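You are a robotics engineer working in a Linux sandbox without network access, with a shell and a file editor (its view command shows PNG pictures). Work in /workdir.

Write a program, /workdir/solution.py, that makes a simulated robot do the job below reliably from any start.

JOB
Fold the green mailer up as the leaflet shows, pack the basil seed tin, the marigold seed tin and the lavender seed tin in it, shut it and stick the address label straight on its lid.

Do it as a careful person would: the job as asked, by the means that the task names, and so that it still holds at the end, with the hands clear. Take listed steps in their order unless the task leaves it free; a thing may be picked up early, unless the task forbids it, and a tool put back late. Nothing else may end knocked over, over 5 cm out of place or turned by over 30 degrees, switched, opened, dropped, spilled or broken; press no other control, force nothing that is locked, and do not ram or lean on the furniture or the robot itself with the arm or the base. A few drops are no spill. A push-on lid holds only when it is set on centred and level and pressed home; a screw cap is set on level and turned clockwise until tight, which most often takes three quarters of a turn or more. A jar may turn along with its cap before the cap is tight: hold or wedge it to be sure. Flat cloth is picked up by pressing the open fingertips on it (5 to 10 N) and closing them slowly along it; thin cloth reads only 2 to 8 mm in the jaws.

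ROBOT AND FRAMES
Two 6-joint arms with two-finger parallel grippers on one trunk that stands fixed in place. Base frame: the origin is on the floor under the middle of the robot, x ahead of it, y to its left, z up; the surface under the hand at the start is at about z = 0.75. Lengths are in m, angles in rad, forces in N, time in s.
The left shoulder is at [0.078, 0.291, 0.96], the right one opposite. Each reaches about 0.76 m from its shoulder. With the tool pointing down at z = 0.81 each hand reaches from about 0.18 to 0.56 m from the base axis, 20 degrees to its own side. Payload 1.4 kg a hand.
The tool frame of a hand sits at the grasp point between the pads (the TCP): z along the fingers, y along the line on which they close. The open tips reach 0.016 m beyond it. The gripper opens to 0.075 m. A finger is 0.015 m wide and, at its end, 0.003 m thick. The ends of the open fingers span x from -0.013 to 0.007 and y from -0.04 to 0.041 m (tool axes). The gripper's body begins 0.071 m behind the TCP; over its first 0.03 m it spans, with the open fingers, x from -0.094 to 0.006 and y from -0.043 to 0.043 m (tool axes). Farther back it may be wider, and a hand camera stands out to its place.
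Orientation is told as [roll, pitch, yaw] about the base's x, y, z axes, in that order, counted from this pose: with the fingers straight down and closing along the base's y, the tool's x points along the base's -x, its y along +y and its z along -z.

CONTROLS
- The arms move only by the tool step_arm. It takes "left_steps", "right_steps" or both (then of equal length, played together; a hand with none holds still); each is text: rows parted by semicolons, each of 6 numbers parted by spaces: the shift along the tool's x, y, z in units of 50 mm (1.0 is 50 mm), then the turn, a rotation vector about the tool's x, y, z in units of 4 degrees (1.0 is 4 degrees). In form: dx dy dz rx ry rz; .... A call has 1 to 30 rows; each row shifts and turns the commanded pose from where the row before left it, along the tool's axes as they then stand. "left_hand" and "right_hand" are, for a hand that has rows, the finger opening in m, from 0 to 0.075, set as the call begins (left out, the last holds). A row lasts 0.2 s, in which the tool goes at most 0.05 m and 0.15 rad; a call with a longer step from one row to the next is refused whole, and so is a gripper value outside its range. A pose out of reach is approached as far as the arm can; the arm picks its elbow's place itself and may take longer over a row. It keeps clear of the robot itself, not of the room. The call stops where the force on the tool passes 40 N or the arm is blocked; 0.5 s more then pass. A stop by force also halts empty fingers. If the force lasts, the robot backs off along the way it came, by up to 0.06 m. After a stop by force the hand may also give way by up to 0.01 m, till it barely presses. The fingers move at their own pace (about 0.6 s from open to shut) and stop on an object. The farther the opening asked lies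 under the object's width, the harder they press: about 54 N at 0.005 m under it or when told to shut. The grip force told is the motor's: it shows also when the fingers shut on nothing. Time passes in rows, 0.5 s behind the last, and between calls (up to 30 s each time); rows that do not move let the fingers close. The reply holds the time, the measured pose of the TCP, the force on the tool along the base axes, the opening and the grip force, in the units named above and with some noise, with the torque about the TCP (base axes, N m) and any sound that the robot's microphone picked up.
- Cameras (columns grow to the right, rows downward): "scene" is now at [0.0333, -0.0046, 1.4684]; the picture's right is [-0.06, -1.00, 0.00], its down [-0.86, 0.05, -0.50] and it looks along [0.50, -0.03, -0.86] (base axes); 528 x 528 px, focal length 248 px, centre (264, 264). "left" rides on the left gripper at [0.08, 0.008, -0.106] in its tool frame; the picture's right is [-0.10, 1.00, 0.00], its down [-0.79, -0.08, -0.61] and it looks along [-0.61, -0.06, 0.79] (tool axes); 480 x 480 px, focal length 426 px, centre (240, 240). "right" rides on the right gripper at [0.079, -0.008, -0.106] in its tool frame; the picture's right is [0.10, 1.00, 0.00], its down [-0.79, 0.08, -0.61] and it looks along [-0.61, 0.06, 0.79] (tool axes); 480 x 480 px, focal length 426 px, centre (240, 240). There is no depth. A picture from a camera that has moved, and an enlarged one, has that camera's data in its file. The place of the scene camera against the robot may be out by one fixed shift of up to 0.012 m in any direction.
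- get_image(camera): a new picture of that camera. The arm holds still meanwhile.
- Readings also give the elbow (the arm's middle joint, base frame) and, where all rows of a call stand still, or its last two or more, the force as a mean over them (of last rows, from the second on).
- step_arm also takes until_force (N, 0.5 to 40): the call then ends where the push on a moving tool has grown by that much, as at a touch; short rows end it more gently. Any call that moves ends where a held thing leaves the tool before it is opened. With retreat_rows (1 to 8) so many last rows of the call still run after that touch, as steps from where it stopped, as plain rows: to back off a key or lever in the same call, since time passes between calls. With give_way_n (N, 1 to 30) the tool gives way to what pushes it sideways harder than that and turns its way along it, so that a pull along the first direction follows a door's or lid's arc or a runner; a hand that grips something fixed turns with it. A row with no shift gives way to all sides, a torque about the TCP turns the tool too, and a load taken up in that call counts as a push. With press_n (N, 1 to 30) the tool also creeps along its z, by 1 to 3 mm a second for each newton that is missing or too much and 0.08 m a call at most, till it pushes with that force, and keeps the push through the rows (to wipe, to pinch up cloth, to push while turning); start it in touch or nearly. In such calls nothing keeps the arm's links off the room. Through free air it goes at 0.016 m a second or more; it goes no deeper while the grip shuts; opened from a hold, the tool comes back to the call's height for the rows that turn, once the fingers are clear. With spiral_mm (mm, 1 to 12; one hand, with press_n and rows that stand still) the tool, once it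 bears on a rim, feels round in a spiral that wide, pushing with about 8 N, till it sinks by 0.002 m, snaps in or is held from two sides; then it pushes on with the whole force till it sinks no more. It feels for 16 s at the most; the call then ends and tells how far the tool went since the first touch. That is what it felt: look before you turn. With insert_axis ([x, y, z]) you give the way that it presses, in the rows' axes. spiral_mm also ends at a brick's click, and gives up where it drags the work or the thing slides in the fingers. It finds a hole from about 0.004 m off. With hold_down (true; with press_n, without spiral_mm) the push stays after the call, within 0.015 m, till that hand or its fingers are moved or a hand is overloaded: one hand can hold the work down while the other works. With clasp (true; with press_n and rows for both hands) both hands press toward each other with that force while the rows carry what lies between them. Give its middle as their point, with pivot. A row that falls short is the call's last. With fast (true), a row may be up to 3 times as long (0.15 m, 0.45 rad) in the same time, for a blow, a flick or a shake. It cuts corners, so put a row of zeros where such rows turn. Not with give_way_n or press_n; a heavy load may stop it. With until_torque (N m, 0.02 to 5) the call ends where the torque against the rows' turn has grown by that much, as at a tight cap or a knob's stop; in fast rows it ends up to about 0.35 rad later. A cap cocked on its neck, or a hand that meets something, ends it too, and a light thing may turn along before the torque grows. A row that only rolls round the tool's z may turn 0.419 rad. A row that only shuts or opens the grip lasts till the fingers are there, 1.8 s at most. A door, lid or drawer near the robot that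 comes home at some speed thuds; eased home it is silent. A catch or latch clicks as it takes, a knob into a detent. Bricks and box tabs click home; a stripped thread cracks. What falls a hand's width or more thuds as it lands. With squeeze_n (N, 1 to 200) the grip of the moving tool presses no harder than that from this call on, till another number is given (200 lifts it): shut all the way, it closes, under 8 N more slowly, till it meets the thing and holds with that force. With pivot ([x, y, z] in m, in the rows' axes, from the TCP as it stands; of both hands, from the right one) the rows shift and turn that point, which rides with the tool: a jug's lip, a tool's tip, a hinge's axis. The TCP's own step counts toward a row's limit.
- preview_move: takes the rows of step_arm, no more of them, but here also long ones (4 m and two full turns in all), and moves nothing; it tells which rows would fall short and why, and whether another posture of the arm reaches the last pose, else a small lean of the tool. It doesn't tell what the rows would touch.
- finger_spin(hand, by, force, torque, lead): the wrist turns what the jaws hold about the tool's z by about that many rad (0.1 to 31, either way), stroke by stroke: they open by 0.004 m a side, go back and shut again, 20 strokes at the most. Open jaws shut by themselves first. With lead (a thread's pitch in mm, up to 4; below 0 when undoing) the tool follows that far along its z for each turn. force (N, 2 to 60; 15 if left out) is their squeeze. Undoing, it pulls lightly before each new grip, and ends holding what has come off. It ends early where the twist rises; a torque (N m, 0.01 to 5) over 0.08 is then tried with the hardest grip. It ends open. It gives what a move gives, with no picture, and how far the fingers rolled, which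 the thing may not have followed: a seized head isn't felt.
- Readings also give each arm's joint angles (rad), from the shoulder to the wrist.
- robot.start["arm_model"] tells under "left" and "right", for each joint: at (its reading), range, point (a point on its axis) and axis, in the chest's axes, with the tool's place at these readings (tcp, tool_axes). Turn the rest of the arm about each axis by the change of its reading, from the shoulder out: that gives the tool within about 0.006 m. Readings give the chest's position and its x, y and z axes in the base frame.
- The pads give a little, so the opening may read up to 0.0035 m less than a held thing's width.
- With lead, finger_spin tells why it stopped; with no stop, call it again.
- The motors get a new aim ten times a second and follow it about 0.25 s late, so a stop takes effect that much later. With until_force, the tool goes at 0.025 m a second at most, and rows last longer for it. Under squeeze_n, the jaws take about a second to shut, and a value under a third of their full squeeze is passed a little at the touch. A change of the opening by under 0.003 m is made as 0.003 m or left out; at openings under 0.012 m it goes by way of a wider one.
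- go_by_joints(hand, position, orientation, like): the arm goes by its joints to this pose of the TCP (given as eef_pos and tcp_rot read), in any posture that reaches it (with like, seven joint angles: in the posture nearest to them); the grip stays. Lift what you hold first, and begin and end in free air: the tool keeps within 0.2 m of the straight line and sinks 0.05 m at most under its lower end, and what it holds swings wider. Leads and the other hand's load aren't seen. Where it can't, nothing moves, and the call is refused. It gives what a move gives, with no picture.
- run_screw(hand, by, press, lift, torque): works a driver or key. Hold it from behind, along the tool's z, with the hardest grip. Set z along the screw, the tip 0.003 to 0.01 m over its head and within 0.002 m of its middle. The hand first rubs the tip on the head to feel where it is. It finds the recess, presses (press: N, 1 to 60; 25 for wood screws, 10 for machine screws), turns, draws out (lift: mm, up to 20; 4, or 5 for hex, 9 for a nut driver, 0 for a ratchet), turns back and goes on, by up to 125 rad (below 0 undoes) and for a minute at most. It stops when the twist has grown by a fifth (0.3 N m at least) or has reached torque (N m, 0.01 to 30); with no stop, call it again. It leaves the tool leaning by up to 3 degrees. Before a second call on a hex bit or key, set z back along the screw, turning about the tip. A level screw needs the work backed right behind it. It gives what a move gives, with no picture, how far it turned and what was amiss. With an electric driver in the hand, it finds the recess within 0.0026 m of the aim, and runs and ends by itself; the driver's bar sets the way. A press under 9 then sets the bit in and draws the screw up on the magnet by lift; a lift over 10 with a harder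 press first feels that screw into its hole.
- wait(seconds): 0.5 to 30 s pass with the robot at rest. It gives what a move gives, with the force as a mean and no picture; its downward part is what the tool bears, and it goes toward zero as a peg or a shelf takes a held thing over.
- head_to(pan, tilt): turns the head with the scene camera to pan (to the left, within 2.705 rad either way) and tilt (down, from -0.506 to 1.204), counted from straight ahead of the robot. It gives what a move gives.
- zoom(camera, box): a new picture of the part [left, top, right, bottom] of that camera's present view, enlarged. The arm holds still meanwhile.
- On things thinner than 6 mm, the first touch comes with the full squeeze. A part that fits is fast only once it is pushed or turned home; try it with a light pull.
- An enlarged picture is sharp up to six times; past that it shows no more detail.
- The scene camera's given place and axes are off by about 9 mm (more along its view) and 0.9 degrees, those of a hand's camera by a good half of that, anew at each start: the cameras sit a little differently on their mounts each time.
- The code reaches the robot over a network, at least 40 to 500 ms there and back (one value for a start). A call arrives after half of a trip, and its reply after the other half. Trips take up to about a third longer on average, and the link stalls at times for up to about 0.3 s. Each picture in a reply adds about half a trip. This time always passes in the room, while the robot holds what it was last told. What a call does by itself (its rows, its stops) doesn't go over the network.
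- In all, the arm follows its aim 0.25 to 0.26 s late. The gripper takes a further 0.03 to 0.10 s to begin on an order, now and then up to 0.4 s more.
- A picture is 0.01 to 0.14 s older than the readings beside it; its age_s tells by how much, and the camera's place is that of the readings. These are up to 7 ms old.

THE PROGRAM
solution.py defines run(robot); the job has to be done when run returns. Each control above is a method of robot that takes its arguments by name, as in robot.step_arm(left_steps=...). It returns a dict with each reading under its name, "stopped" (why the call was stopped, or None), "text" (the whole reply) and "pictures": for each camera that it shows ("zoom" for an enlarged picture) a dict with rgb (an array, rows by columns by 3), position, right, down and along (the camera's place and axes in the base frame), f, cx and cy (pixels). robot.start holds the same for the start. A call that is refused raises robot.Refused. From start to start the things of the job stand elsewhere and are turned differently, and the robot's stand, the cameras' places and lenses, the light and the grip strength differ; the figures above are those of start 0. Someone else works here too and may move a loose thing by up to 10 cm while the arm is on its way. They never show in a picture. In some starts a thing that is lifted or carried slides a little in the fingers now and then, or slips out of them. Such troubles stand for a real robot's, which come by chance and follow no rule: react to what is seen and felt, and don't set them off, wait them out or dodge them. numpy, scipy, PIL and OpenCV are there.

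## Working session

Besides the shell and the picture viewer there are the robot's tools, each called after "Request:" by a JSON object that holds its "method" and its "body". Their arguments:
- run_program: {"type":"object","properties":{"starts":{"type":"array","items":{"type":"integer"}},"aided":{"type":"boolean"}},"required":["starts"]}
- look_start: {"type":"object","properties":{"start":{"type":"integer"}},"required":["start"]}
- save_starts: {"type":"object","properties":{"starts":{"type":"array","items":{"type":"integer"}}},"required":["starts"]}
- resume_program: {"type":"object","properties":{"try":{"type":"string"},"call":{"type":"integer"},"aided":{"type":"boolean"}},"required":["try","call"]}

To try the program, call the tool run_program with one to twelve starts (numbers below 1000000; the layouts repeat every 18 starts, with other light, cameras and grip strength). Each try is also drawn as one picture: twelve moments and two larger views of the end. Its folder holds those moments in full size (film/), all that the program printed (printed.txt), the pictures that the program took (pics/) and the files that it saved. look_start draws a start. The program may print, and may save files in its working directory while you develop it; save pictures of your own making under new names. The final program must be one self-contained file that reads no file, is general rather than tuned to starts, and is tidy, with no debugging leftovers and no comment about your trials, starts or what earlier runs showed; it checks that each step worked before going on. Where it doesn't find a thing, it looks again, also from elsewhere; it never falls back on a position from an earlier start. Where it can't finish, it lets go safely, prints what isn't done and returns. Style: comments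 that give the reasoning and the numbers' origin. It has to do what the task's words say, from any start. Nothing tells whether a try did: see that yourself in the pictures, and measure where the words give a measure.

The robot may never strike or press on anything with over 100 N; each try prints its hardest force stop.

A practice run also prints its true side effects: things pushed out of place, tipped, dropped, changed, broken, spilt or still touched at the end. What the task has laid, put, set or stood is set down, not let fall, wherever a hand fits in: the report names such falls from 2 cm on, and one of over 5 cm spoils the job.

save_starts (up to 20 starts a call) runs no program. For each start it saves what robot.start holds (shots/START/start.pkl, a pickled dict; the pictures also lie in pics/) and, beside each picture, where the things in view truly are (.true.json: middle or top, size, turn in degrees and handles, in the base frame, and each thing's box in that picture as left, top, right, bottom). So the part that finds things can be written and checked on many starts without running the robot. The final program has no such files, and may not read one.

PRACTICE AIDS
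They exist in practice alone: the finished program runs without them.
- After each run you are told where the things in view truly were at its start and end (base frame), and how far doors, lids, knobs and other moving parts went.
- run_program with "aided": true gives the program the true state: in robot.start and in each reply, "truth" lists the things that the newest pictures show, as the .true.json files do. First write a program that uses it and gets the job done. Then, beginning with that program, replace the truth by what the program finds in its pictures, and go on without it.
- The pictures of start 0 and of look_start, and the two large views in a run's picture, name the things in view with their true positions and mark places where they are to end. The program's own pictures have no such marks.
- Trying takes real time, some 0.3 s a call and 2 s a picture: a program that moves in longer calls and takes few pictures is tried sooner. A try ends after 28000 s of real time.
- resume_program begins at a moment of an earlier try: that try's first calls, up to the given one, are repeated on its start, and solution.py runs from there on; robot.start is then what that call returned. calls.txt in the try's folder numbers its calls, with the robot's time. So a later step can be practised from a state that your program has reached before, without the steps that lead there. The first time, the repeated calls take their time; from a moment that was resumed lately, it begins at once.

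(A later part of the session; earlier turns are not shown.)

View /workdir/runs/028_start3/m0.png

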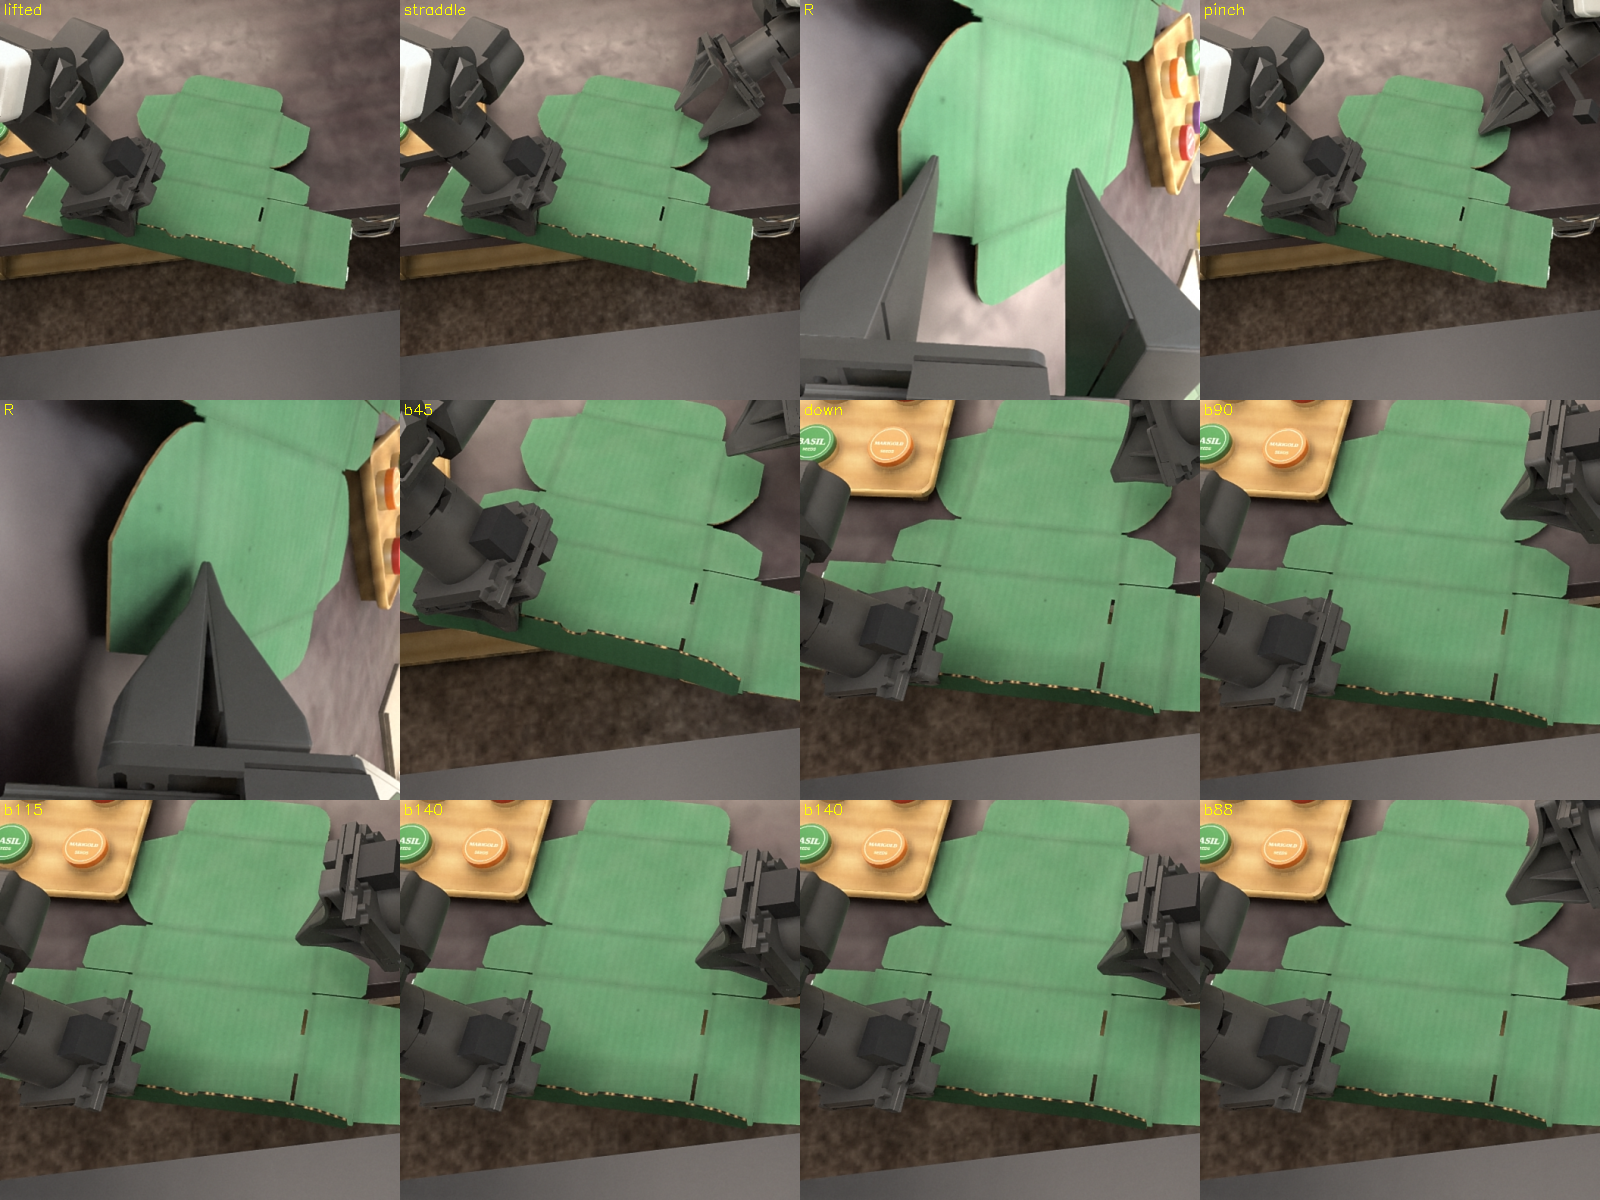

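```bash
cd /workdir && ls && ls dev src && wc -l src/* dev/*.py && cat src/a_geo.py
```

```text
__pycache__
dev
pics
runs
shots
solution.py
src
start0
view
dev:
aid.py
chk.py
e1.py
e2.py
e3.py
e4.py
e5.py
e6.py
e7.py
e8.py
e9.py
errfit.py
flat.py
geo.py
kin.py
mk.sh
mont.py
mot.py
off.py
rect.py
shape.py
x0.py
x1.py
x2.py
x3.py
x4.py

src:
a_geo.py
b_motion.py
  263 src/a_geo.py
  266 src/b_motion.py
   56 dev/aid.py
   75 dev/chk.py
   27 dev/e1.py
   17 dev/e2.py
   20 dev/e3.py
   22 dev/e4.py
   24 dev/e5.py
   22 dev/e6.py
   31 dev/e7.py
   23 dev/e8.py
   13 dev/e9.py
   38 dev/errfit.py
   57 dev/flat.py
   82 dev/geo.py
   49 dev/kin.py
   16 dev/mont.py
  134 dev/mot.py
   14 dev/off.py
   17 dev/rect.py
   34 dev/shape.py
   50 dev/x0.py
   30 dev/x1.py
   11 dev/x2.py
   10 dev/x3.py
   24 dev/x4.py
 1425 total
"""Fold the green mailer, pack three seed tins, shut it and label it.

Lengths are in mm, angles in degrees (joints in rad), forces in N. A pose is a 4 x 4 matrix.
The box frame has its origin on the table under the middle of the mailer's floor, x to the right
along the front wall, y toward the lid and z up. "side" is +1 for right and -1 for left.
"""
import cv2
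import numpy as np
from scipy.ndimage import map_coordinates
from scipy.optimize import least_squares
from scipy.spatial.distance import cdist
from scipy.spatial.transform import Rotation

X, Y, Z = np.eye(3)
RIGHT, LEFT = 1, -1
NAME = {RIGHT: "right", LEFT: "left"}
TABLE_Z = 750.0  # given with the task


class Trouble(Exception):
    """A step could not be done as planned; the caller looks again and decides."""


# ---------------------------------------------------------------- geometry

def sin(deg):
    return np.sin(np.radians(deg))


def cos(deg):
    return np.cos(np.radians(deg))


def unit(v):
    return np.asarray(v, float) / np.linalg.norm(v)


def cross(a, b):
    return np.array([a[1] * b[2] - a[2] * b[1], a[2] * b[0] - a[0] * b[2], a[0] * b[1] - a[1] * b[0]])


def exp_rot(v):
    """Rotation matrix of a rotation vector in rad."""
    t = np.linalg.norm(v)
    if t < 1e-12:
        return np.eye(3)
    k = np.array([[0, -v[2], v[1]], [v[2], 0, -v[0]], [-v[1], v[0], 0]]) / t
    return np.eye(3) + np.sin(t) * k + (1 - np.cos(t)) * k @ k


def log_rot(r):
    return Rotation.from_matrix(r).as_rotvec()


def pose(r=np.eye(3), p=(0, 0, 0)):
    t = np.eye(4)
    t[:3, :3], t[:3, 3] = r, p
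    return t


def shift(x, y, z):
    return pose(p=(x, y, z))


def turn(axis, deg, about=(0, 0, 0)):
    r = exp_rot(np.asarray(axis, float) * np.radians(deg))
    return pose(r, about - r @ about)


def inverse(t):
    return pose(t[:3, :3].T, -t[:3, :3].T @ t[:3, 3])


def apply(t, points):
    return np.asarray(points, float) @ t[:3, :3].T + t[:3, 3]


def blend(a, b, f):
    w = log_rot(b[:3, :3] @ a[:3, :3].T)
    return pose(exp_rot(w * f) @ a[:3, :3], a[:3, 3] + f * (b[:3, 3] - a[:3, 3]))


def gap(a, b):
    """Distance (mm) and angle (degrees) between two poses."""
    return np.linalg.norm(a[:3, 3] - b[:3, 3]), np.degrees(np.linalg.norm(log_rot(a[:3, :3] @ b[:3, :3].T)))


def hand_pose(tip, back, camera):
    """Pose of the fingertips: back points from them to the wrist, camera roughly to the camera's side."""
    z = -unit(back)
    x = unit(camera - (np.dot(camera, z)) * z)
    return pose(np.c_[x, cross(z, x), z], tip)


def box_frame(x, y, yaw):
    """Box frame in the base frame; yaw 0 has the lid pointing straight away from the robot."""
    return shift(x, y, TABLE_Z) @ turn(Z, yaw - 90)


# ---------------------------------------------------------------- the mailer
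# Measured on enlarged pictures of the flat blank. The card is 2 thick and bends about its middle.

FLOOR_X, FLOOR_Y = 85.75, 53.5  # creases of the side walls, and of the front and back walls
WALL = 49.7                     # height of the walls
EAR_X, TOP_X, INNER_X = 83.3, 135.7, 140.5
LID_Y, WING_X, TUCK_Y = 103.4, 77.3, 207.0
MID = 1.0


def both_halves(half):
    return half + [(-x, y) for x, y in reversed(half)]


def mailer_panels():
    """name: (parent, point on the crease, axis of folding up, outline in the flat blank)."""
    ear = [(EAR_X, 55.2), (128.5, 55.3), (132.3, 59.2), (132.3, 86.2), (107.8, 100.2), (EAR_X, 102.0)]
    tuck = [(73.3, TUCK_Y), (73.3, 233), (71, 242), (64, 250), (53, 253.3)]
    wing = [(WING_X, 104.5), (88.5, 109.5), (99.5, 119.5), (109.5, 134), (119.1, 149.8), (119.1, 189.4), (WING_X, 204.7)]
    panels = {
        "floor": (None, None, None, both_halves([(FLOOR_X, -FLOOR_Y), (FLOOR_X, FLOOR_Y)])),
        "front": ("floor", (0, -FLOOR_Y), -X, both_halves([(EAR_X, -103.0), (EAR_X, -FLOOR_Y)])),
        "back": ("floor", (0, FLOOR_Y), X, both_halves([(EAR_X, FLOOR_Y), (EAR_X, LID_Y)])),
        "lid": ("back", (0, LID_Y), X, both_halves([(WING_X, LID_Y), (WING_X, TUCK_Y)])),
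        "tuck": ("lid", (0, TUCK_Y), X, both_halves(tuck))}
    for side in (RIGHT, LEFT):
        def strip(x0, x1, y0, y1):
            return [(x0, -y0), (x1, -y1), (x1, y1), (x0, y0)]
        parts = {"front ear": ("front", EAR_X, [(x, -y) for x, y in reversed(ear)]),
                 "back ear": ("back", EAR_X, ear),
                 "outer": ("floor", FLOOR_X, strip(FLOOR_X, TOP_X, 53.8, 53.8)),
                 "top": (("outer", side), TOP_X, strip(TOP_X, INNER_X, 51.8, 51.5)),
                 "inner": (("top", side), INNER_X, strip(INNER_X, 188.5, 51.5, 48.3)),
                 "wing": ("lid", WING_X, wing)}
        for name, (parent, crease, outline) in parts.items():
            outline = [(side * x, y) for x, y in outline][::side]
            panels[name, side] = (parent, (side * crease, 0), -side * Y, outline)
    return {name: (parent, at and np.array([*at, MID]), axis, np.array([(x, y, MID) for x, y in outline]))
            for name, (parent, at, axis, outline) in panels.items()}


PANELS = mailer_panels()


def panel_poses(angles):
    """For each panel, the pose that takes its points from the flat blank to the box frame."""
    poses = {"floor": np.eye(4)}
    for name, (parent, at, axis, _) in PANELS.items():
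        if parent:
            poses[name] = poses[parent] @ turn(axis, angles.get(name, 0), at)
    return poses


# ---------------------------------------------------------------- the arms

TIP = shift(0, 0, 16)  # the fingertips end 16 beyond the TCP
DOWN = np.diag([-1.0, 1, -1])
JOINTS = [0, 1, 3, 4, 5, 6]  # the third of the seven readings is a dummy
# From readings of small free moves and of pressing on the table: a joint stays put until its aim
# leads by SLACK (rad), and gives way by 1 / STIFFNESS (rad per N mm).
SLACK = np.array([.005, .020, .010, .009, .011, .011])
STIFFNESS = np.array([70, 70, 70, 10, 10.5, 10]) * 1000.0
LEVER = np.array([450, 450, 400, 250, 200, 100])  # about how far a rad of each joint moves the hand


class Arm:
    """Kinematics of one arm, with the errors of its readings as far as they have been measured."""

    def __init__(self, start, side):
        self.side, self.name = side, NAME[side]
        model, chest = start["arm_model"][self.name], np.array(start["chest position"])
        self.at, self.range = np.array(model["at"])[JOINTS], np.array(model["range"])[JOINTS]
        self.points = (np.array(model["point"])[JOINTS] + chest) * 1000
        self.axes = np.array([unit(a) for a in np.array(model["axis"])[JOINTS]])
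        axes = Rotation.from_matrix(np.array(model["tool_axes"]).T).as_matrix()
        self.tool = pose(axes, (np.array(model["tcp"]) + chest) * 1000)
        self.offset = np.zeros(6)                      # true minus read joint angles
        self.sag = np.array([0, 0, 0, .015, 0, 0])     # rad per N m of gravity's torque
        self.mount = np.eye(4)                         # true against given place of the hand's camera
        # Link lengths for the closed-form solution, with the upper arm upright and the rest level.
        tcp, p, _ = self.chain([0, 0, np.pi / 2, 0, np.pi / 2, 0])
        self.foot, self.shoulder = p[0, :2], np.array([p[1, 0] - p[0, 0], p[1, 2]])
        self.upper, self.fore = np.linalg.norm(p[2] - p[1]), np.linalg.norm(p[3] - p[2])
        self.crook = np.arctan2(p[3, 2] - p[2, 2], p[3, 0] - p[2, 0])
        self.knuckle = p[4, 0] - p[3, 0]
        self.wrist = apply(inverse(tcp @ TIP), [p[4, 0], p[5, 1], p[5, 2]])

    def chain(self, q):
        """TCP pose, and a point and the direction of each joint's axis."""
        r, p, points, axes = np.eye(3), np.zeros(3), [], []
        for point, axis, angle in zip(self.points, self.axes, q - self.at):
            points.append(r @ point + p)
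            axes.append(r @ axis)
            step = exp_rot(axis * angle)
            p, r = p + r @ (point - step @ point), r @ step
        return pose(r, p) @ self.tool, np.array(points), np.array(axes)

    def jacobian(self, q):
        tcp, points, axes = self.chain(q)
        tip = tcp @ TIP
        return np.vstack([np.cross(axes, tip[:3, 3] - points).T, axes.T]), tip

    def gravity(self, q):
        """Rough torque of the arm's weight about each joint (N m); it only has to scale the sag."""
        tcp, p, axes = self.chain(q)
        at = np.array([p[1], (p[1] + p[2]) / 2, (p[2] + p[3]) / 2, (p[3] + p[4]) / 2, p[5], p[5] + 40 * tcp[:3, 2]])
        mass = np.array([0, 1.4, 1.0, .45, .4, .7])
        return np.array([cross(mass[j:] @ (at[j:] - p[j]), -.00981 * Z) @ axes[j] for j in range(6)])

    def true_joints(self, q):
        return q + self.offset + self.sag * self.gravity(q)

    def tip(self, q):
        """Where the fingertips truly are at the joint readings q."""
        return self.chain(self.true_joints(q))[0] @ TIP

    def closed_form(self, tip):
        """Joint angles, elbow up, and the room (rad) left to limits, full stretch and singular poses."""
        x, z = tip[:3, 0], tip[:3, 2]
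        wrist = apply(tip, self.wrist)
        out = np.r_[wrist[:2] - self.foot, 0]
        radius = np.linalg.norm(out)
        u = out / radius
        n = cross(Z, u)
        pitch = np.arctan2(-z[2], z @ u)
        a5 = u * np.sin(pitch) + Z * np.cos(pitch)
        r, h = np.array([radius, wrist[2]]) - self.shoulder - self.knuckle * np.array([np.cos(pitch), -np.sin(pitch)])
        c = (r * r + h * h - self.upper ** 2 - self.fore ** 2) / (2 * self.upper * self.fore)
        bend = np.arccos(np.clip(c, -1, 1))
        q2 = np.arctan2(r, h) - np.arctan2(self.fore * np.sin(bend), self.upper + self.fore * np.cos(bend))
        q3 = bend + self.crook
        # The left arm is the mirror image of the right one.
        q = np.array([self.side * np.arctan2(u[1], u[0]), q2, q3, pitch + np.pi / 2 - q2 - q3,
                      np.arccos(np.clip(self.side * z @ n, -1, 1)), self.side * np.arctan2(x @ cross(a5, z), -x @ a5)])
        room = min((q - self.range[:, 0]).min(), (self.range[:, 1] - q).min(), bend - .25 if c < 1 else .75 - c,
                   min(q[4], np.pi - q[4]) - .25, (radius - 90) / 150)
        return q, room

    def regular(self, q):
        """Whether rows can lead through q: elbow and wrist bent, the wrist in front of the shoulder."""
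        out = self.shoulder[0] + self.upper * np.sin(q[1]) + self.fore * np.sin(q[1] + q[2] - self.crook)
        return q[2] - self.crook > .2 and .2 < q[4] < np.pi - .2 and out + self.knuckle * np.sin(q[1] + q[2] + q[3]) > 70

    def refine(self, tip, q):
        for _ in range(6):
            j, now = self.jacobian(q)
            error = np.r_[tip[:3, 3] - now[:3, 3], log_rot(tip[:3, :3] @ now[:3, :3].T)]
            if np.abs(error[:3]).max() < .01 and np.abs(error[3:]).max() < 1e-4:
                break
            q = q + np.linalg.lstsq(j, error, rcond=1e-6)[0]
        return q

    def solve(self, tip):
        """Joint readings at which the fingertips are truly at this pose."""
        q, room = self.closed_form(tip)
        if room > -.1:
            q = self.refine(tip, q)
            q = q - self.offset - self.sag * self.gravity(q)
            if min((q - self.range[:, 0]).min(), (self.range[:, 1] - q).min()) > .025:
                return q
        raise Trouble(f"the {self.name} hand can't reach {np.round(tip[:3, 3])}")

    def room(self, tips):
        return min(self.closed_form(t)[1] for t in tips)
```

```bash
cd /workdir && cat src/b_motion.py
```

```text
# ---------------------------------------------------------------- keeping clear

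def block(centre, size):
    """An obstacle: centre is a pose or a point."""
    centre = np.asarray(centre, float)
    return inverse(centre if centre.ndim == 2 else shift(*centre)), np.array(size) / 2


def mailer_blocks(frame, angles):
    poses = panel_poses(angles)
    return [block(frame @ poses[name] @ shift(*(p.min(0) + p.max(0)) / 2), np.ptp(p, axis=0) + 2 * Z)
            for name, (_, _, _, p) in PANELS.items()]


# Balls (x, y, z, radius) that fill a finger and the hand, from the fingertips; after the given sizes and
# the hand cameras' pictures. A finger is a wedge: straight on the camera's side, sloping on the other.
FINGER = np.array([(0, 1, -4, 5), (-3, 2, -15, 8), (-11, 3, -28, 13), (-6, 6, -45, 12), (-32, 6, -48, 12),
                   (-8, 11, -66, 15), (-42, 11, -67, 15), (-78, 12, -74, 16)], float)
PALM = np.array([(x, y, -92, 22) for x in (-14, -45, -76) for y in (-26, 0, 26)] +
                [(-44, 0, -128, 31), (-44, 0, -155, 31), (20, 0, -136, 14), (50, 0, -136, 14), (86, 0, -135, 27)], float)


def arm_balls(arm, q, width):
    """Balls that fill the hand, the wrist and forearm, and the upper arm with the shoulder."""
    tcp, p, axes = arm.chain(arm.true_joints(q))
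    finger = FINGER + (0, width / 2, 0, 0)
    hand = np.vstack([finger, finger * (1, -1, 1, 1), PALM])
    hand[:, :3] = apply(tcp @ TIP, hand[:, :3])
    wrist = p[4] + axes[4] * ((p[5] - p[4]) @ axes[4])
    fore = [wrist + np.outer([-20, 18, 55], axes[4]), p[3] + np.outer([-20, 20], axes[3]), np.linspace(p[2], p[3], 7)]
    upper = [np.linspace(p[1], p[2], 5)[:-1], p[0] - np.outer([0, 45], Z)]
    return hand, np.c_[np.vstack(fore), np.full(12, 38)], np.c_[np.vstack(upper), np.full(6, 50)]


def apart(a, b):
    return (cdist(a[:, :3], b[:, :3]) - a[:, 3:] - b[:, 3]).min()


class Obstacles:
    def __init__(self, blocks, balls=np.array([[0, 0, 0, 0.0]])):
        self.frames, self.halves = np.array([b[0] for b in blocks]), np.array([b[1] for b in blocks])
        self.balls = balls

    def distance(self, balls):
        local = balls[:, :3] @ self.frames[:, :3, :3].transpose(0, 2, 1) + self.frames[:, None, :3, 3]
        beyond = np.abs(local) - self.halves[:, None]
        to_blocks = np.linalg.norm(np.maximum(beyond, 0), axis=2) + np.minimum(beyond.max(2), 0) - balls[:, 3]
        return min(to_blocks.min(), apart(self.balls, balls))

    def clearance(self, arm, q, width):
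        hand, fore, upper = arm_balls(arm, q, width)
        return min(self.distance(np.vstack([hand, fore, upper])), apart(hand, upper))


def find_route(arm, start, goal, width, obstacles):
    """Joint-space corners from start to goal that keep clear; grows a tree from either end."""
    def clearance(q):
        return obstacles.clearance(arm, q, width)

    ends = [(q, clearance(q)) for q in (start, goal)]

    def free(a, b):
        for q in np.linspace(a, b, 2 + int(np.abs(b - a) @ LEVER / 14))[1:]:
            # 22 mm on the way, less only next to an end that is itself closer to something
            need = min([22] + [c - 2 + .05 * np.abs(q - end) @ LEVER for end, c in ends])
            if clearance(q) < need or not arm.regular(q):
                return False
        return True

    if free(start, goal):
        return [goal]
    random, trees = np.random.default_rng(0), ([[start]], [[goal]])
    for attempt in range(400):
        via = start + (goal - start) * random.choice([0, .5, 1]) + random.normal(size=6) * min(.15 + attempt / 150, .6)
        via = np.clip(via, arm.range[:, 0] + .1, arm.range[:, 1] - .1)
        if not arm.regular(via) or clearance(via) < 22:
            continue
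        ways = [min(tree, key=lambda way: np.abs(way[-1] - via) @ LEVER) for tree in trees]
        joined = [free(way[-1], via) for way in ways]
        if all(joined):
            corners, route = ways[0] + [via] + ways[1][::-1], [start]
            while len(corners) > 1:
                far = next(i for i in range(len(corners) - 1, 0, -1) if i == 1 or free(corners[0], corners[i]))
                corners = corners[far:]
                route.append(corners[0])
            return route[1:]
        for tree, way, ok in zip(trees, ways, joined):
            if ok:
                tree.append(way + [via])
    raise Trouble(f"no clear way for the {arm.name} hand")


# ---------------------------------------------------------------- moving

def between(a, b, step, twist):
    """Poses after a up to b, at most step mm and twist degrees apart."""
    distance, angle = gap(a, b)
    n = max(1, int(np.ceil(max(distance / step, angle / twist))))
    return [blend(a, b, k / n) for k in range(1, n + 1)]


class Hand:
    """One arm's readings and orders. Its soft, sticky joints are aimed beyond where they are to go:
    by the slack, by what the wanted push bends them, and by a trim learnt from the readings."""

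    def __init__(self, start, side):
        self.arm, self.side, self.name = Arm(start, side), side, NAME[side]
        self.read(start)
        self.start_anew()

    def read(self, reply):
        turned = Rotation.from_euler("xyz", reply[self.name + "_tcp_rot"]).as_matrix() @ DOWN
        self.tcp = pose(turned, np.array(reply[self.name + "_eef_pos"]) * 1000)
        # The pose is given with more digits than the joints.
        self.q = self.arm.refine(self.tcp @ TIP, np.array(reply[self.name + "_joint angles"])[JOINTS])
        self.width = reply[self.name + "_gripper_width"] * 1000
        self.force = np.array(reply[self.name + "_ft_force"])

    def start_anew(self):
        """After a stop, the robot counts rows from where the hand is."""
        self.aim, self.goal, self.target = self.tcp, self.q, self.q
        self.lead, self.trim, self.push = np.zeros(6), np.zeros(6), np.zeros(3)

    @property
    def tip(self):
        return self.arm.tip(self.q)

    @property
    def wanted(self):
        return self.arm.tip(self.goal)

    @property
    def lag(self):
        return self.wanted[:3, 3] - self.tip[:3, 3]

    def aims(self, goals, push, trim):
        """TCP aims for a run of joint goals; push and trim fade to their new values over five rows."""
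        aims = []
        for k, goal in enumerate(goals, 1):
            f = min(1, k / min(5, len(goals)))
            force = self.push + f * (push - self.push)
            target = goal + self.trim + f * (trim - self.trim) + force @ self.arm.jacobian(goal)[0][:3] / STIFFNESS
            self.lead = np.clip(self.lead + 8 * (target - self.target), -SLACK, SLACK)
            self.target = target
            aims.append(self.arm.chain(target + self.lead)[0])
        self.goal, self.push, self.trim = goals[-1], push, trim
        return aims

    def row(self, aim):
        step, self.aim = inverse(self.aim) @ aim, aim
        return " ".join(f"{v:.5f}" for v in np.r_[step[:3, 3] / 50, np.degrees(log_rot(step[:3, :3])) / 4])

    def corrected_trim(self, limit, free=None):
        """The trim that takes up what the hand lacks (but not along free), pushing with limit N at most."""
        j, _ = self.arm.jacobian(self.q)
        error = j @ (self.goal - self.q)
        if free is not None:
            error[:3] -= free * (error[:3] @ free)
        trim = self.trim + .8 * np.linalg.solve(j, error)
        force = np.linalg.solve(j.T, STIFFNESS * trim)[:3]
        return trim * min(1, limit / (np.linalg.norm(force) + 1e-9))


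class Body:
    """Moves of one or both hands. Poses are those of the fingertips, in the base frame."""

    def __init__(self, robot):
        self.robot = robot
        self.hands = {side: Hand(robot.start, side) for side in (RIGHT, LEFT)}

    def call(self, control, **arguments):
        reply = getattr(self.robot, control)(**arguments)
        for hand in self.hands.values():
            hand.read(reply)
        return reply

    def play(self, goals, widths={}, pushes={}, trims={}, **options):
        """Plays lists of joint goals, a row each. Pushes stay until changed, trims end unless given."""
        count = max(map(len, goals.values()))
        aims = {}
        for side, run in goals.items():
            hand = self.hands[side]
            aims[side] = [hand.aim] + hand.aims(run + run[-1:] * (count - len(run)),
                                                np.array(pushes.get(side, hand.push), float), trims.get(side, np.zeros(6)))
        rows = {side: [] for side in goals}
        for k in range(count):
            # A row may be 50 mm and 8.6 degrees long.
            parts = max(len(between(*run[k:k + 2], 48, 8.3)) for run in aims.values())
            for side, run in aims.items():
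                rows[side] += [self.hands[side].row(blend(*run[k:k + 2], (i + 1) / parts)) for i in range(parts)]
        options.update({NAME[side] + "_hand": width / 1000 for side, width in widths.items()})
        for first in range(0, max(map(len, rows.values())), 30):
            reply = self.call("step_arm", **options, **{NAME[s] + "_steps": ";".join(r[first:first + 30]) for s, r in rows.items()})
            if reply["stopped"]:
                for side in goals:
                    self.hands[side].start_anew()
                raise Trouble(f"a move was stopped: {reply['stopped']}")
        return reply

    def joint_goals(self, paths, step):
        """Straight legs through each hand's poses; both hands take each leg in the same time."""
        paths = {side: [self.hands[side].wanted] + (p if isinstance(p, list) else [p]) for side, p in paths.items()}
        goals = {side: [] for side in paths}
        for k in range(max(map(len, paths.values())) - 1):
            legs = {side: (p + p[-1:] * (k + 1))[k:k + 2] for side, p in paths.items()}
            n = max(len(between(*leg, step, min(step * .4, 7))) for leg in legs.values())
            for side, leg in legs.items():
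                goals[side] += [self.hands[side].arm.solve(blend(*leg, (i + 1) / n)) for i in range(n)]
        return goals

    def move(self, paths, step=12, widths={}, pushes={}, keep=False):
        """step is the way per row of 0.2 s; keep retains the trims."""
        goals = {side: run + run[-1:] for side, run in self.joint_goals(paths, step).items()}
        return self.play(goals, widths, pushes, {side: self.hands[side].trim * keep for side in paths})

    def follow(self, paths, limit, step=8, rows=2, free=None):
        """Moves against a resistance: a few rows at a time, each time making up for the lag."""
        goals = self.joint_goals(paths, step)
        for first in range(0, max(map(len, goals.values())), rows):
            self.play({side: run[first:first + rows] for side, run in goals.items()},
                      trims={side: self.hands[side].corrected_trim(limit, free) for side in paths})

    def settle(self, side, limit=4, within=1.2, rounds=3, free=None):
        hand = self.hands[side]
        for _ in range(rounds):
            lag = hand.lag if free is None else hand.lag - free * (hand.lag @ free)
            if np.linalg.norm(lag) < within:
                break
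            self.play({side: [hand.goal] * 2}, trims={side: hand.corrected_trim(limit, free)})

    def press(self, side, force, rows=5):
        hand = self.hands[side]
        return self.play({side: [hand.goal] * rows}, pushes={side: force}, trims={side: hand.trim})

    def grip(self, side, width, squeeze=200):
        hand = self.hands[side]
        return self.play({side: [hand.goal] * (6 if squeeze < 200 else 3)}, {side: width}, trims={side: hand.trim}, squeeze_n=squeeze)

    def obstacles(self, side, blocks):
        other = self.hands[-side]
        return Obstacles(blocks, np.vstack(arm_balls(other.arm, other.q, other.width)))

    def travel(self, side, goal, blocks, width=None):
        """Through free air to a pose or to joint angles, round the blocks and the other arm."""
        hand = self.hands[side]
        goal = hand.arm.solve(goal) if np.ndim(goal) == 2 else np.array(goal, float)
        route = find_route(hand.arm, hand.goal, goal, max(hand.width, width or 0), self.obstacles(side, blocks))
        goals = []
        for a, b in zip([hand.goal] + route, route):
            fine = np.linspace(a, b, 40)
            tcps = [hand.arm.chain(q)[0] for q in fine]
            # Rows of 35 mm or 7 degrees, and no joint faster than 0.12 rad a row.
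            rows = np.cumsum([0] + [max(*(gap(s, t) / np.array([35, 7])), np.abs(fine[1] - a).max() / .12, 1e-6)
                                    for s, t in zip(tcps, tcps[1:])])
            goals += [a + (b - a) * f for f in np.interp(np.linspace(0, rows[-1], int(rows[-1]) + 2), rows, np.linspace(0, 1, 40))]
        self.play({side: goals + [goal]}, {} if width is None else {side: width}, {side: np.zeros(3)})
        if np.abs(hand.q - goal).max() > .08:
            # The robot has cut a row short and counts on from elsewhere; an absolute order sets that right.
            tcp = hand.arm.chain(goal)[0]
            self.call("go_by_joints", hand=hand.name, position=list(tcp[:3, 3] / 1000), like=list(np.insert(goal, 2, 0)),
                      orientation=list(Rotation.from_matrix(tcp[:3, :3] @ DOWN).as_euler("xyz")))
            hand.aim, hand.lead = tcp, np.zeros(6)
            if np.abs(hand.q - goal).max() > .08:
                raise Trouble(f"the {hand.name} hand did not get where it was sent")
```

```bash
cd /workdir && cat dev/aid.py dev/x0.py dev/x1.py dev/x4.py dev/mk.sh dev/off.py
```

```text
# ================= dev only: truth, snapshots, save/resume
import pickle,os,time
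np.set_printoptions(suppress=True,linewidth=200)
CAL3={1:([7.4,.1,11.9,14.3,28.7,-34.7],[0,.5,-4.8,16.5,-2.4,0]),-1:([-20.1,34.1,-45.8,78.8,-6.5,-24.6],[0,-1,1.6,16.2,7.1,0])}
TN={'front wall':'front','back wall':'back','lid':'lid','tuck flap':'tuck'}
for _s in(1,-1):
    for _a,_b in(('front ear','front ear'),('back ear','back ear'),('outer wall','outer'),('wall top','top'),('inner wall','inner'),('lid wing','wing')): TN[NAME[_s]+' '+_a]=(_b,_s)
def short(k): return k if isinstance(k,str) else 'RL'[k[1]<0]+''.join(w[0] for w in k[0].split())
class Count:
    def __init__(s,rb,n): s.rb=rb; s.n=n; s.start=rb.start; s.truth={}; s.last=rb.start; s.note(rb.start)
    def note(s,r):
        s.last=r if 't' in r else s.last
        for t in r.get('truth',[]): s.truth[t['name']]=t
        for l in r.get('text','').split('\n'):
            if any(w in l for w in('sound','click','thud','heard')): print('   SOUND',s.n,l[:200])
    def __getattr__(s,k):
        f=getattr(s.rb,k)
        def g(**kw):
            s.n+=1; r=f(**kw); s.note(r); return r
        return g
def dump(o):
    if isinstance(o,Count): return None
    if isinstance(o,dict): return {k:dump(v) for k,v in o.items()}
    if isinstance(o,list): return [dump(v) for v in o]
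    if type(o).__name__ in globals() and hasattr(o,'__dict__'): return ('OBJ',type(o).__name__,dump(o.__dict__))
    return o
def undump(o,rb):
    if isinstance(o,dict): return {k:(rb if k=='robot' else undump(v,rb)) for k,v in o.items()}
    if isinstance(o,list): return [undump(v,rb) for v in o]
    if isinstance(o,tuple) and len(o)==3 and isinstance(o[0],str) and o[0]=='OBJ':
        c=globals()[o[1]]; x=c.__new__(c); x.__dict__.update(undump(o[2],rb)); return x
    return o
def save(job,name):
    pickle.dump((dump(job),job.robot.n,job.robot.truth),open(name+'.pkl','wb')); print('SAVED',name,'call',job.robot.n,'t=%.0f'%job.robot.last.get('t',0))
def load(robot,path):
    d,n,tr=pickle.load(open('/workdir/runs/'+path+'.pkl','rb')); rb=Count(robot,n); rb.truth={**tr,**rb.truth}; return undump(d,rb)
def true_state(rb):
    m=rb.truth['green mailer']
    return box_frame(m['centre'][0]*1000,m['centre'][1]*1000,m['yaw']+90),{TN[n[13:]]:t['now'] for n,t in rb.truth.items() if 'now' in t and n[13:] in TN}
SHOTS=[]
def shot(pic,tag):
    im=cv2.resize(pic['rgb'][...,::-1].copy(),(400,400),interpolation=cv2.INTER_AREA); cv2.putText(im,str(tag),(3,14),0,.5,(0,255,255),1); SHOTS.append(im)
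    for p in range(0,len(SHOTS),12):
        S=SHOTS[p:p+12]; S=S+[S[0]*0]*(-len(S)%4)
        if p+12>=len(SHOTS): cv2.imwrite('m%d.png'%(p//12),np.vstack([np.hstack(S[i:i+4]) for i in range(0,len(S),4)]))
def log(job,tag,*sides):
    o='%s'%tag; Bi=inverse(job.frame); m=job.robot.truth['green mailer']
    for s in sides:
        h=job.hands[s]; o+=' %s p=%s lag=%s rot=%.0f F=%s w=%.1f'%(h.name[0].upper(),np.round(apply(Bi,h.tip[:3,3])).astype(int),np.round(Bi[:3,:3]@h.lag).astype(int),gap(h.tip,h.wanted)[1],np.round(Bi[:3,:3]@h.force).astype(int),h.width)
    print(o,'|',' '.join('%s=%.0f'%(short(k),v) for k,v in true_state(job.robot)[1].items() if abs(v)>1.5),'| box',np.round(apply(Bi,np.array(m['centre'])*1000)).astype(int),'yaw %.0f tilt %s'%(m['yaw']+90,m['tilt']))
def snap(job,tag,*sides,at=(0,20,40),half=170):
    c=job.scene; d=apply(job.frame,at)/1000-c['position']; z=d@c['along']; u=c['cx']+c['f']*d@c['right']/z; v=c['cy']+c['f']*d@c['down']/z; w=max(44,half/1000*c['f']/z)
    r=job.robot.zoom(camera='scene',box=[int(u-w),int(v-w),int(u+w),int(v+w)]); shot(r['pictures']['zoom'],tag); log(job,tag,*sides)
def handsnap(job,side,tag): shot(job.robot.get_image(camera=NAME[side])['pictures'][NAME[side]],tag)
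FRONT_HINGE=np.array([0,-FLOOR_Y,MID])
class Exp(Body):
    def __init__(s,robot):
        Body.__init__(s,Count(robot,0)); s.scene={k:v for k,v in robot.start['pictures']['scene'].items() if k!='rgb'}
        for sd,h in s.hands.items(): h.arm.offset,h.arm.sag=[np.array(v)/1000 for v in CAL3[sd]]
        s.frame,s.angles=true_state(s.robot); s.edge=309
        e=s.edge
        s.room=[block((e+500,0,700),(1000,3000,100)),block((514,238,770),(176,176,42)),block((560,-420,787),(165,120,76)),block((e+480,0,900),(140,1000,400)),block((0,0,700),(90,90,1400))]
    def see(s,tag='see',*sides):
        snap(s,tag,*sides); s.frame,s.angles=true_state(s.robot)
    def go(s,side,T,width=None): s.travel(side,s.frame@T,s.room+mailer_blocks(s.frame,s.angles),width)
    def to(s,side,*Ts,**kw): s.move({side:[s.frame@T for T in Ts]},**kw)
    def rel(s,side): return inverse(s.frame)@s.hands[side].wanted
def lean(right,back): return unit([np.tan(np.radians(right)),np.tan(np.radians(back)),1])
def out(d): return shift(0,0,-d)
def wall_grasp(side,a): return turn(-X,a,FRONT_HINGE)@hand_pose((side*50,-FLOOR_Y-27,MID),(side*sin(35),-cos(35),0),side*X)
LID_GRASP=hand_pose((63,163,MID),(cos(48),sin(48),0),X)
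def lid_grasp(back,lid=0): return panel_poses({'back':back,'lid':lid})['lid']@LID_GRASP
def wing_grasp(back,lid,wing,g=22): return panel_poses({'back':back,'lid':lid,('wing',1):wing})['wing',1]@hand_pose((87,158,MID),(cos(g),sin(g),0),-Y)
def raised(deg): return turn(X,-deg,np.array([0,253.3,0]))
def sweep(f,*keys,n=6):
    K=np.array(keys,float); P=[f(*(K[i]+(K[i+1]-K[i])*t)) for i in range(len(K)-1) for t in np.linspace(0,1,n+1)[1:]]
    return {s:[p[s] for p in P] for s in P[0]}
def card_points(angles,lift=np.eye(4)):
    poses=panel_poses(angles); P=[]
    for name,(_,_,_,o) in PANELS.items():
        P.append(apply(lift@poses[name],np.vstack([o,(o+np.roll(o,1,0))/2])))
    return np.vstack(P)
def best_frame(j,needs,card,near,support=30,extra=None):
    things=Obstacles(j.room[1:]); balls=np.c_[card,np.zeros(len(card))]; mid=card.mean(0)
    def score(p,least):
        F=box_frame(*p); d,a=gap(F,near); cost=d/1500+a/400
        s=min(1,(apply(F,mid)[0]-j.edge)/support)
        if extra: s=min(s,extra(F))
        Q=[]
        for side,T,w in needs:
            if s-cost<=least: return -9
            q,room=j.hands[side].arm.closed_form(F@T); s=min(s,room/.3); Q.append(q)
        balls[:,:3]=apply(F,card); s=min(s,things.distance(balls)/20)
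        for (side,T,w),q in zip(needs,Q):
            if s-cost<=least: return -9
            a=j.hands[side].arm; s=min(s,things.clearance(a,q-a.offset,w)/25)
        return s-cost
    rng=np.random.default_rng(0); best=np.array([near[0,3],near[1,3],np.degrees(np.arctan2(-near[0,0],-near[1,0]))*-1]); top=score(best,-9)
    for k in range(2500):
        p=rng.uniform((j.edge-20,-280,-60),(480,120,60)) if k<1500 else best+rng.normal(size=3)*(15,15,4)*rng.uniform(.2,1.5)
        s=score(p,top)
        if s>top: best,top=p,s
    print('   frame',np.round(best),'score %.2f'%top)
    return box_frame(*best)
def run(robot):
    j=Exp(robot)
    D=lambda x,y,z: hand_pose((x,y,z),lean(-30,-5),-X)
    j.go(LEFT,D(0,10,50),70); j.to(LEFT,D(0,10,5)); j.press(LEFT,-6*Z); log(j,'hold',LEFT)
    j.to(LEFT,D(0,-95,5),step=10); log(j,'drag',LEFT); j.press(LEFT,0*Z); j.to(LEFT,D(0,-85,40)); j.see('dragged',LEFT)
    H=lambda z: hand_pose((-35,20,z),lean(-38,0),-X)
    j.to(LEFT,H(25),widths={LEFT:40}); j.to(LEFT,H(5)); j.press(LEFT,-14*Z)
    R=(turn(Y,28)@turn(X,35))[:3,:3]
    def G(y,z):
        T=hand_pose((62,y,z),R@Z,R@X); return T@shift(0,21*np.sign(T[1,1]),0)
    j.go(RIGHT,G(-118,50),40)
    j.to(RIGHT,G(-118,10),G(-112,-14),G(-100,-14)); snap(j,'under',RIGHT)
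    def arc(a):
        r=np.interp(a,[0,30,60,200],[42,40,38,38]); return j.frame@G(-53.5-r*cos(a),1+r*sin(a))
    for a0,a1 in((0,45),(50,90),(95,125),(130,140)):
        j.follow({RIGHT:[arc(a) for a in range(a0,a1+1,5)]},limit=12); snap(j,'arc%d'%a1,RIGHT)
    j.settle(RIGHT,limit=12); snap(j,'set',RIGHT)
    j.call('wait',seconds=10)
    j.move({RIGHT:[arc(a) for a in range(130,69,-10)]}); j.to(RIGHT,shift(0,-5,50)@j.rel(RIGHT)); j.to(RIGHT,j.rel(RIGHT)@out(60))
    j.press(LEFT,0*Z); j.to(LEFT,H(70)); j.see('front done'); save(j,'s1')
    # L takes the front wall
    a=j.angles['front']
    j.go(LEFT,shift(0,0,45)@wall_grasp(LEFT,a),30); j.to(LEFT,wall_grasp(LEFT,a)); j.settle(LEFT); snap(j,'straddle',LEFT); j.grip(LEFT,0); snap(j,'pinch',LEFT)
    save(j,'s2')
    j.go(RIGHT,inverse(j.frame)@hand_pose((250,-330,950),unit([-1,-.3,1]),-X))
    F=box_frame(395,-40,-40)
    j.move({LEFT:[shift(0,0,6)@j.frame@wall_grasp(LEFT,a),shift(0,0,6)@F@wall_grasp(LEFT,a),F@wall_grasp(LEFT,a)]},step=10); j.frame=F; snap(j,'moved',LEFT)
    j.follow({LEFT:[F@wall_grasp(LEFT,b) for b in np.linspace(a,a-35,6)]},limit=4); snap(j,'tilted',LEFT,half=250,at=(0,60,30))
    print({n:t['centre'] for n,t in j.robot.truth.items() if n.endswith('lid')})
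    save(j,'s3')
def run(robot):
    j=load(robot,'024_start3/s3'); j.to(LEFT,wall_grasp(LEFT,84)); up=raised(14)
    j.room[2]=block((547,-420,787),(145,120,76))
    W=up@wing_grasp(0,0,42)
    F=best_frame(j,[(LEFT,up@wall_grasp(LEFT,85),2),(RIGHT,W,54),(RIGHT,shift(40,0,10)@W,54)],card_points({'front':85},up),j.frame,support=45)
    j.move({LEFT:[j.frame@up@wall_grasp(LEFT,86),F@up@wall_grasp(LEFT,86)]}); j.frame=F; j.settle(LEFT); snap(j,'lifted',LEFT,half=250,at=(0,60,30))
    d=apply(inverse(F@up),np.array(j.robot.truth['green mailer']['centre'])*1000); print(d); W=up@shift(d[0],d[1],0)@wing_grasp(0,0,42)
    j.travel(RIGHT,F@shift(45,0,15)@W,j.room+mailer_blocks(F@up,{'front':85}),54)
    j.to(RIGHT,shift(35,0,0)@W); j.settle(RIGHT); j.to(RIGHT,W,keep=True); snap(j,'straddle',RIGHT,half=250,at=(0,60,30)); handsnap(j,RIGHT,'R')
    j.grip(RIGHT,0); snap(j,'pinch',RIGHT,half=250,at=(0,60,30)); handsnap(j,RIGHT,'R')
    F2=best_frame(j,[(LEFT,wall_grasp(LEFT,86),2)]+[(RIGHT,T,2) for T in(wing_grasp(50,0,25),wing_grasp(90,-5,0),wing_grasp(140,-55,0),wing_grasp(85,-20,0)@out(40))],card_points({'front':85,'back':50}),F)
    D=shift(d[0],d[1],0)
    def both(f,r,b,l,w): return {LEFT:blend(F,F2,f)@raised(r)@wall_grasp(LEFT,87),RIGHT:blend(F,F2,f)@raised(r)@D@wing_grasp(b,l,w)}
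    j.follow(sweep(both,(0,14,0,0,42),(0,10,45,0,30)),limit=5,step=12); snap(j,'b45',LEFT,RIGHT)
    j.move(sweep(both,(0,10,45,0,30),(1,10,55,0,25),(1,0,55,0,25))); j.frame=F2; snap(j,'down',LEFT,RIGHT); j.press(LEFT,-6*Z)
    save(j,'s4')
    def one(b,l,w): return {RIGHT:F2@D@wing_grasp(b,l,w)}
    j.follow(sweep(one,(55,0,25),(90,-5,0)),limit=10,step=12); snap(j,'b90',LEFT,RIGHT)
    j.follow(sweep(one,(90,-5,0),(115,-30,0),n=3),limit=10); snap(j,'b115',LEFT,RIGHT)
    j.follow(sweep(one,(115,-30,0),(140,-55,0),n=3),limit=12); snap(j,'b140',LEFT,RIGHT)
    j.settle(RIGHT,limit=12); j.call('wait',seconds=10); snap(j,'b140',LEFT,RIGHT)
    j.move(sweep(one,(140,-55,0),(86,-20,0))); snap(j,'b88',LEFT,RIGHT)
    j.grip(RIGHT,40); j.to(RIGHT,j.rel(RIGHT)@out(50)); snap(j,'off',LEFT,RIGHT)
    save(j,'s5')
#!/bin/bash
# usage: dev/mk.sh dev/xN.py
cd /workdir; cat src/a_geo.py src/b_motion.py dev/aid.py dev/x0.py "$@" > solution.py; python3 -m py_compile solution.py
# offline helpers: library + layouts
import pickle,json,itertools
exec(open('/workdir/src/a_geo.py').read()+open('/workdir/src/b_motion.py').read())
exec(open('/workdir/dev/x0.py').read())
import sys; sys.path.insert(0,'/workdir/dev')
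from chk import LAY,arm_parts,box_parts,env_parts,dist,draw
_st=pickle.load(open('/workdir/shots/3/start.pkl','rb'))
ARMS={s:Arm(_st,s) for s in(1,-1)}
np.set_printoptions(precision=2,suppress=True,linewidth=200)
def rooms(F,needs): return [ARMS[s].closed_form(F@T)[1] for s,T in needs]
def table(needs,xs,ys,yaws):
    for x in xs:
        print('x',x,'  (rows y, cols yaw %s)'%(list(yaws),))
        for y in ys: print('   %5d'%y,' '.join('%5.2f'%min(rooms(box_frame(x,y,a),needs)) for a in yaws))
```

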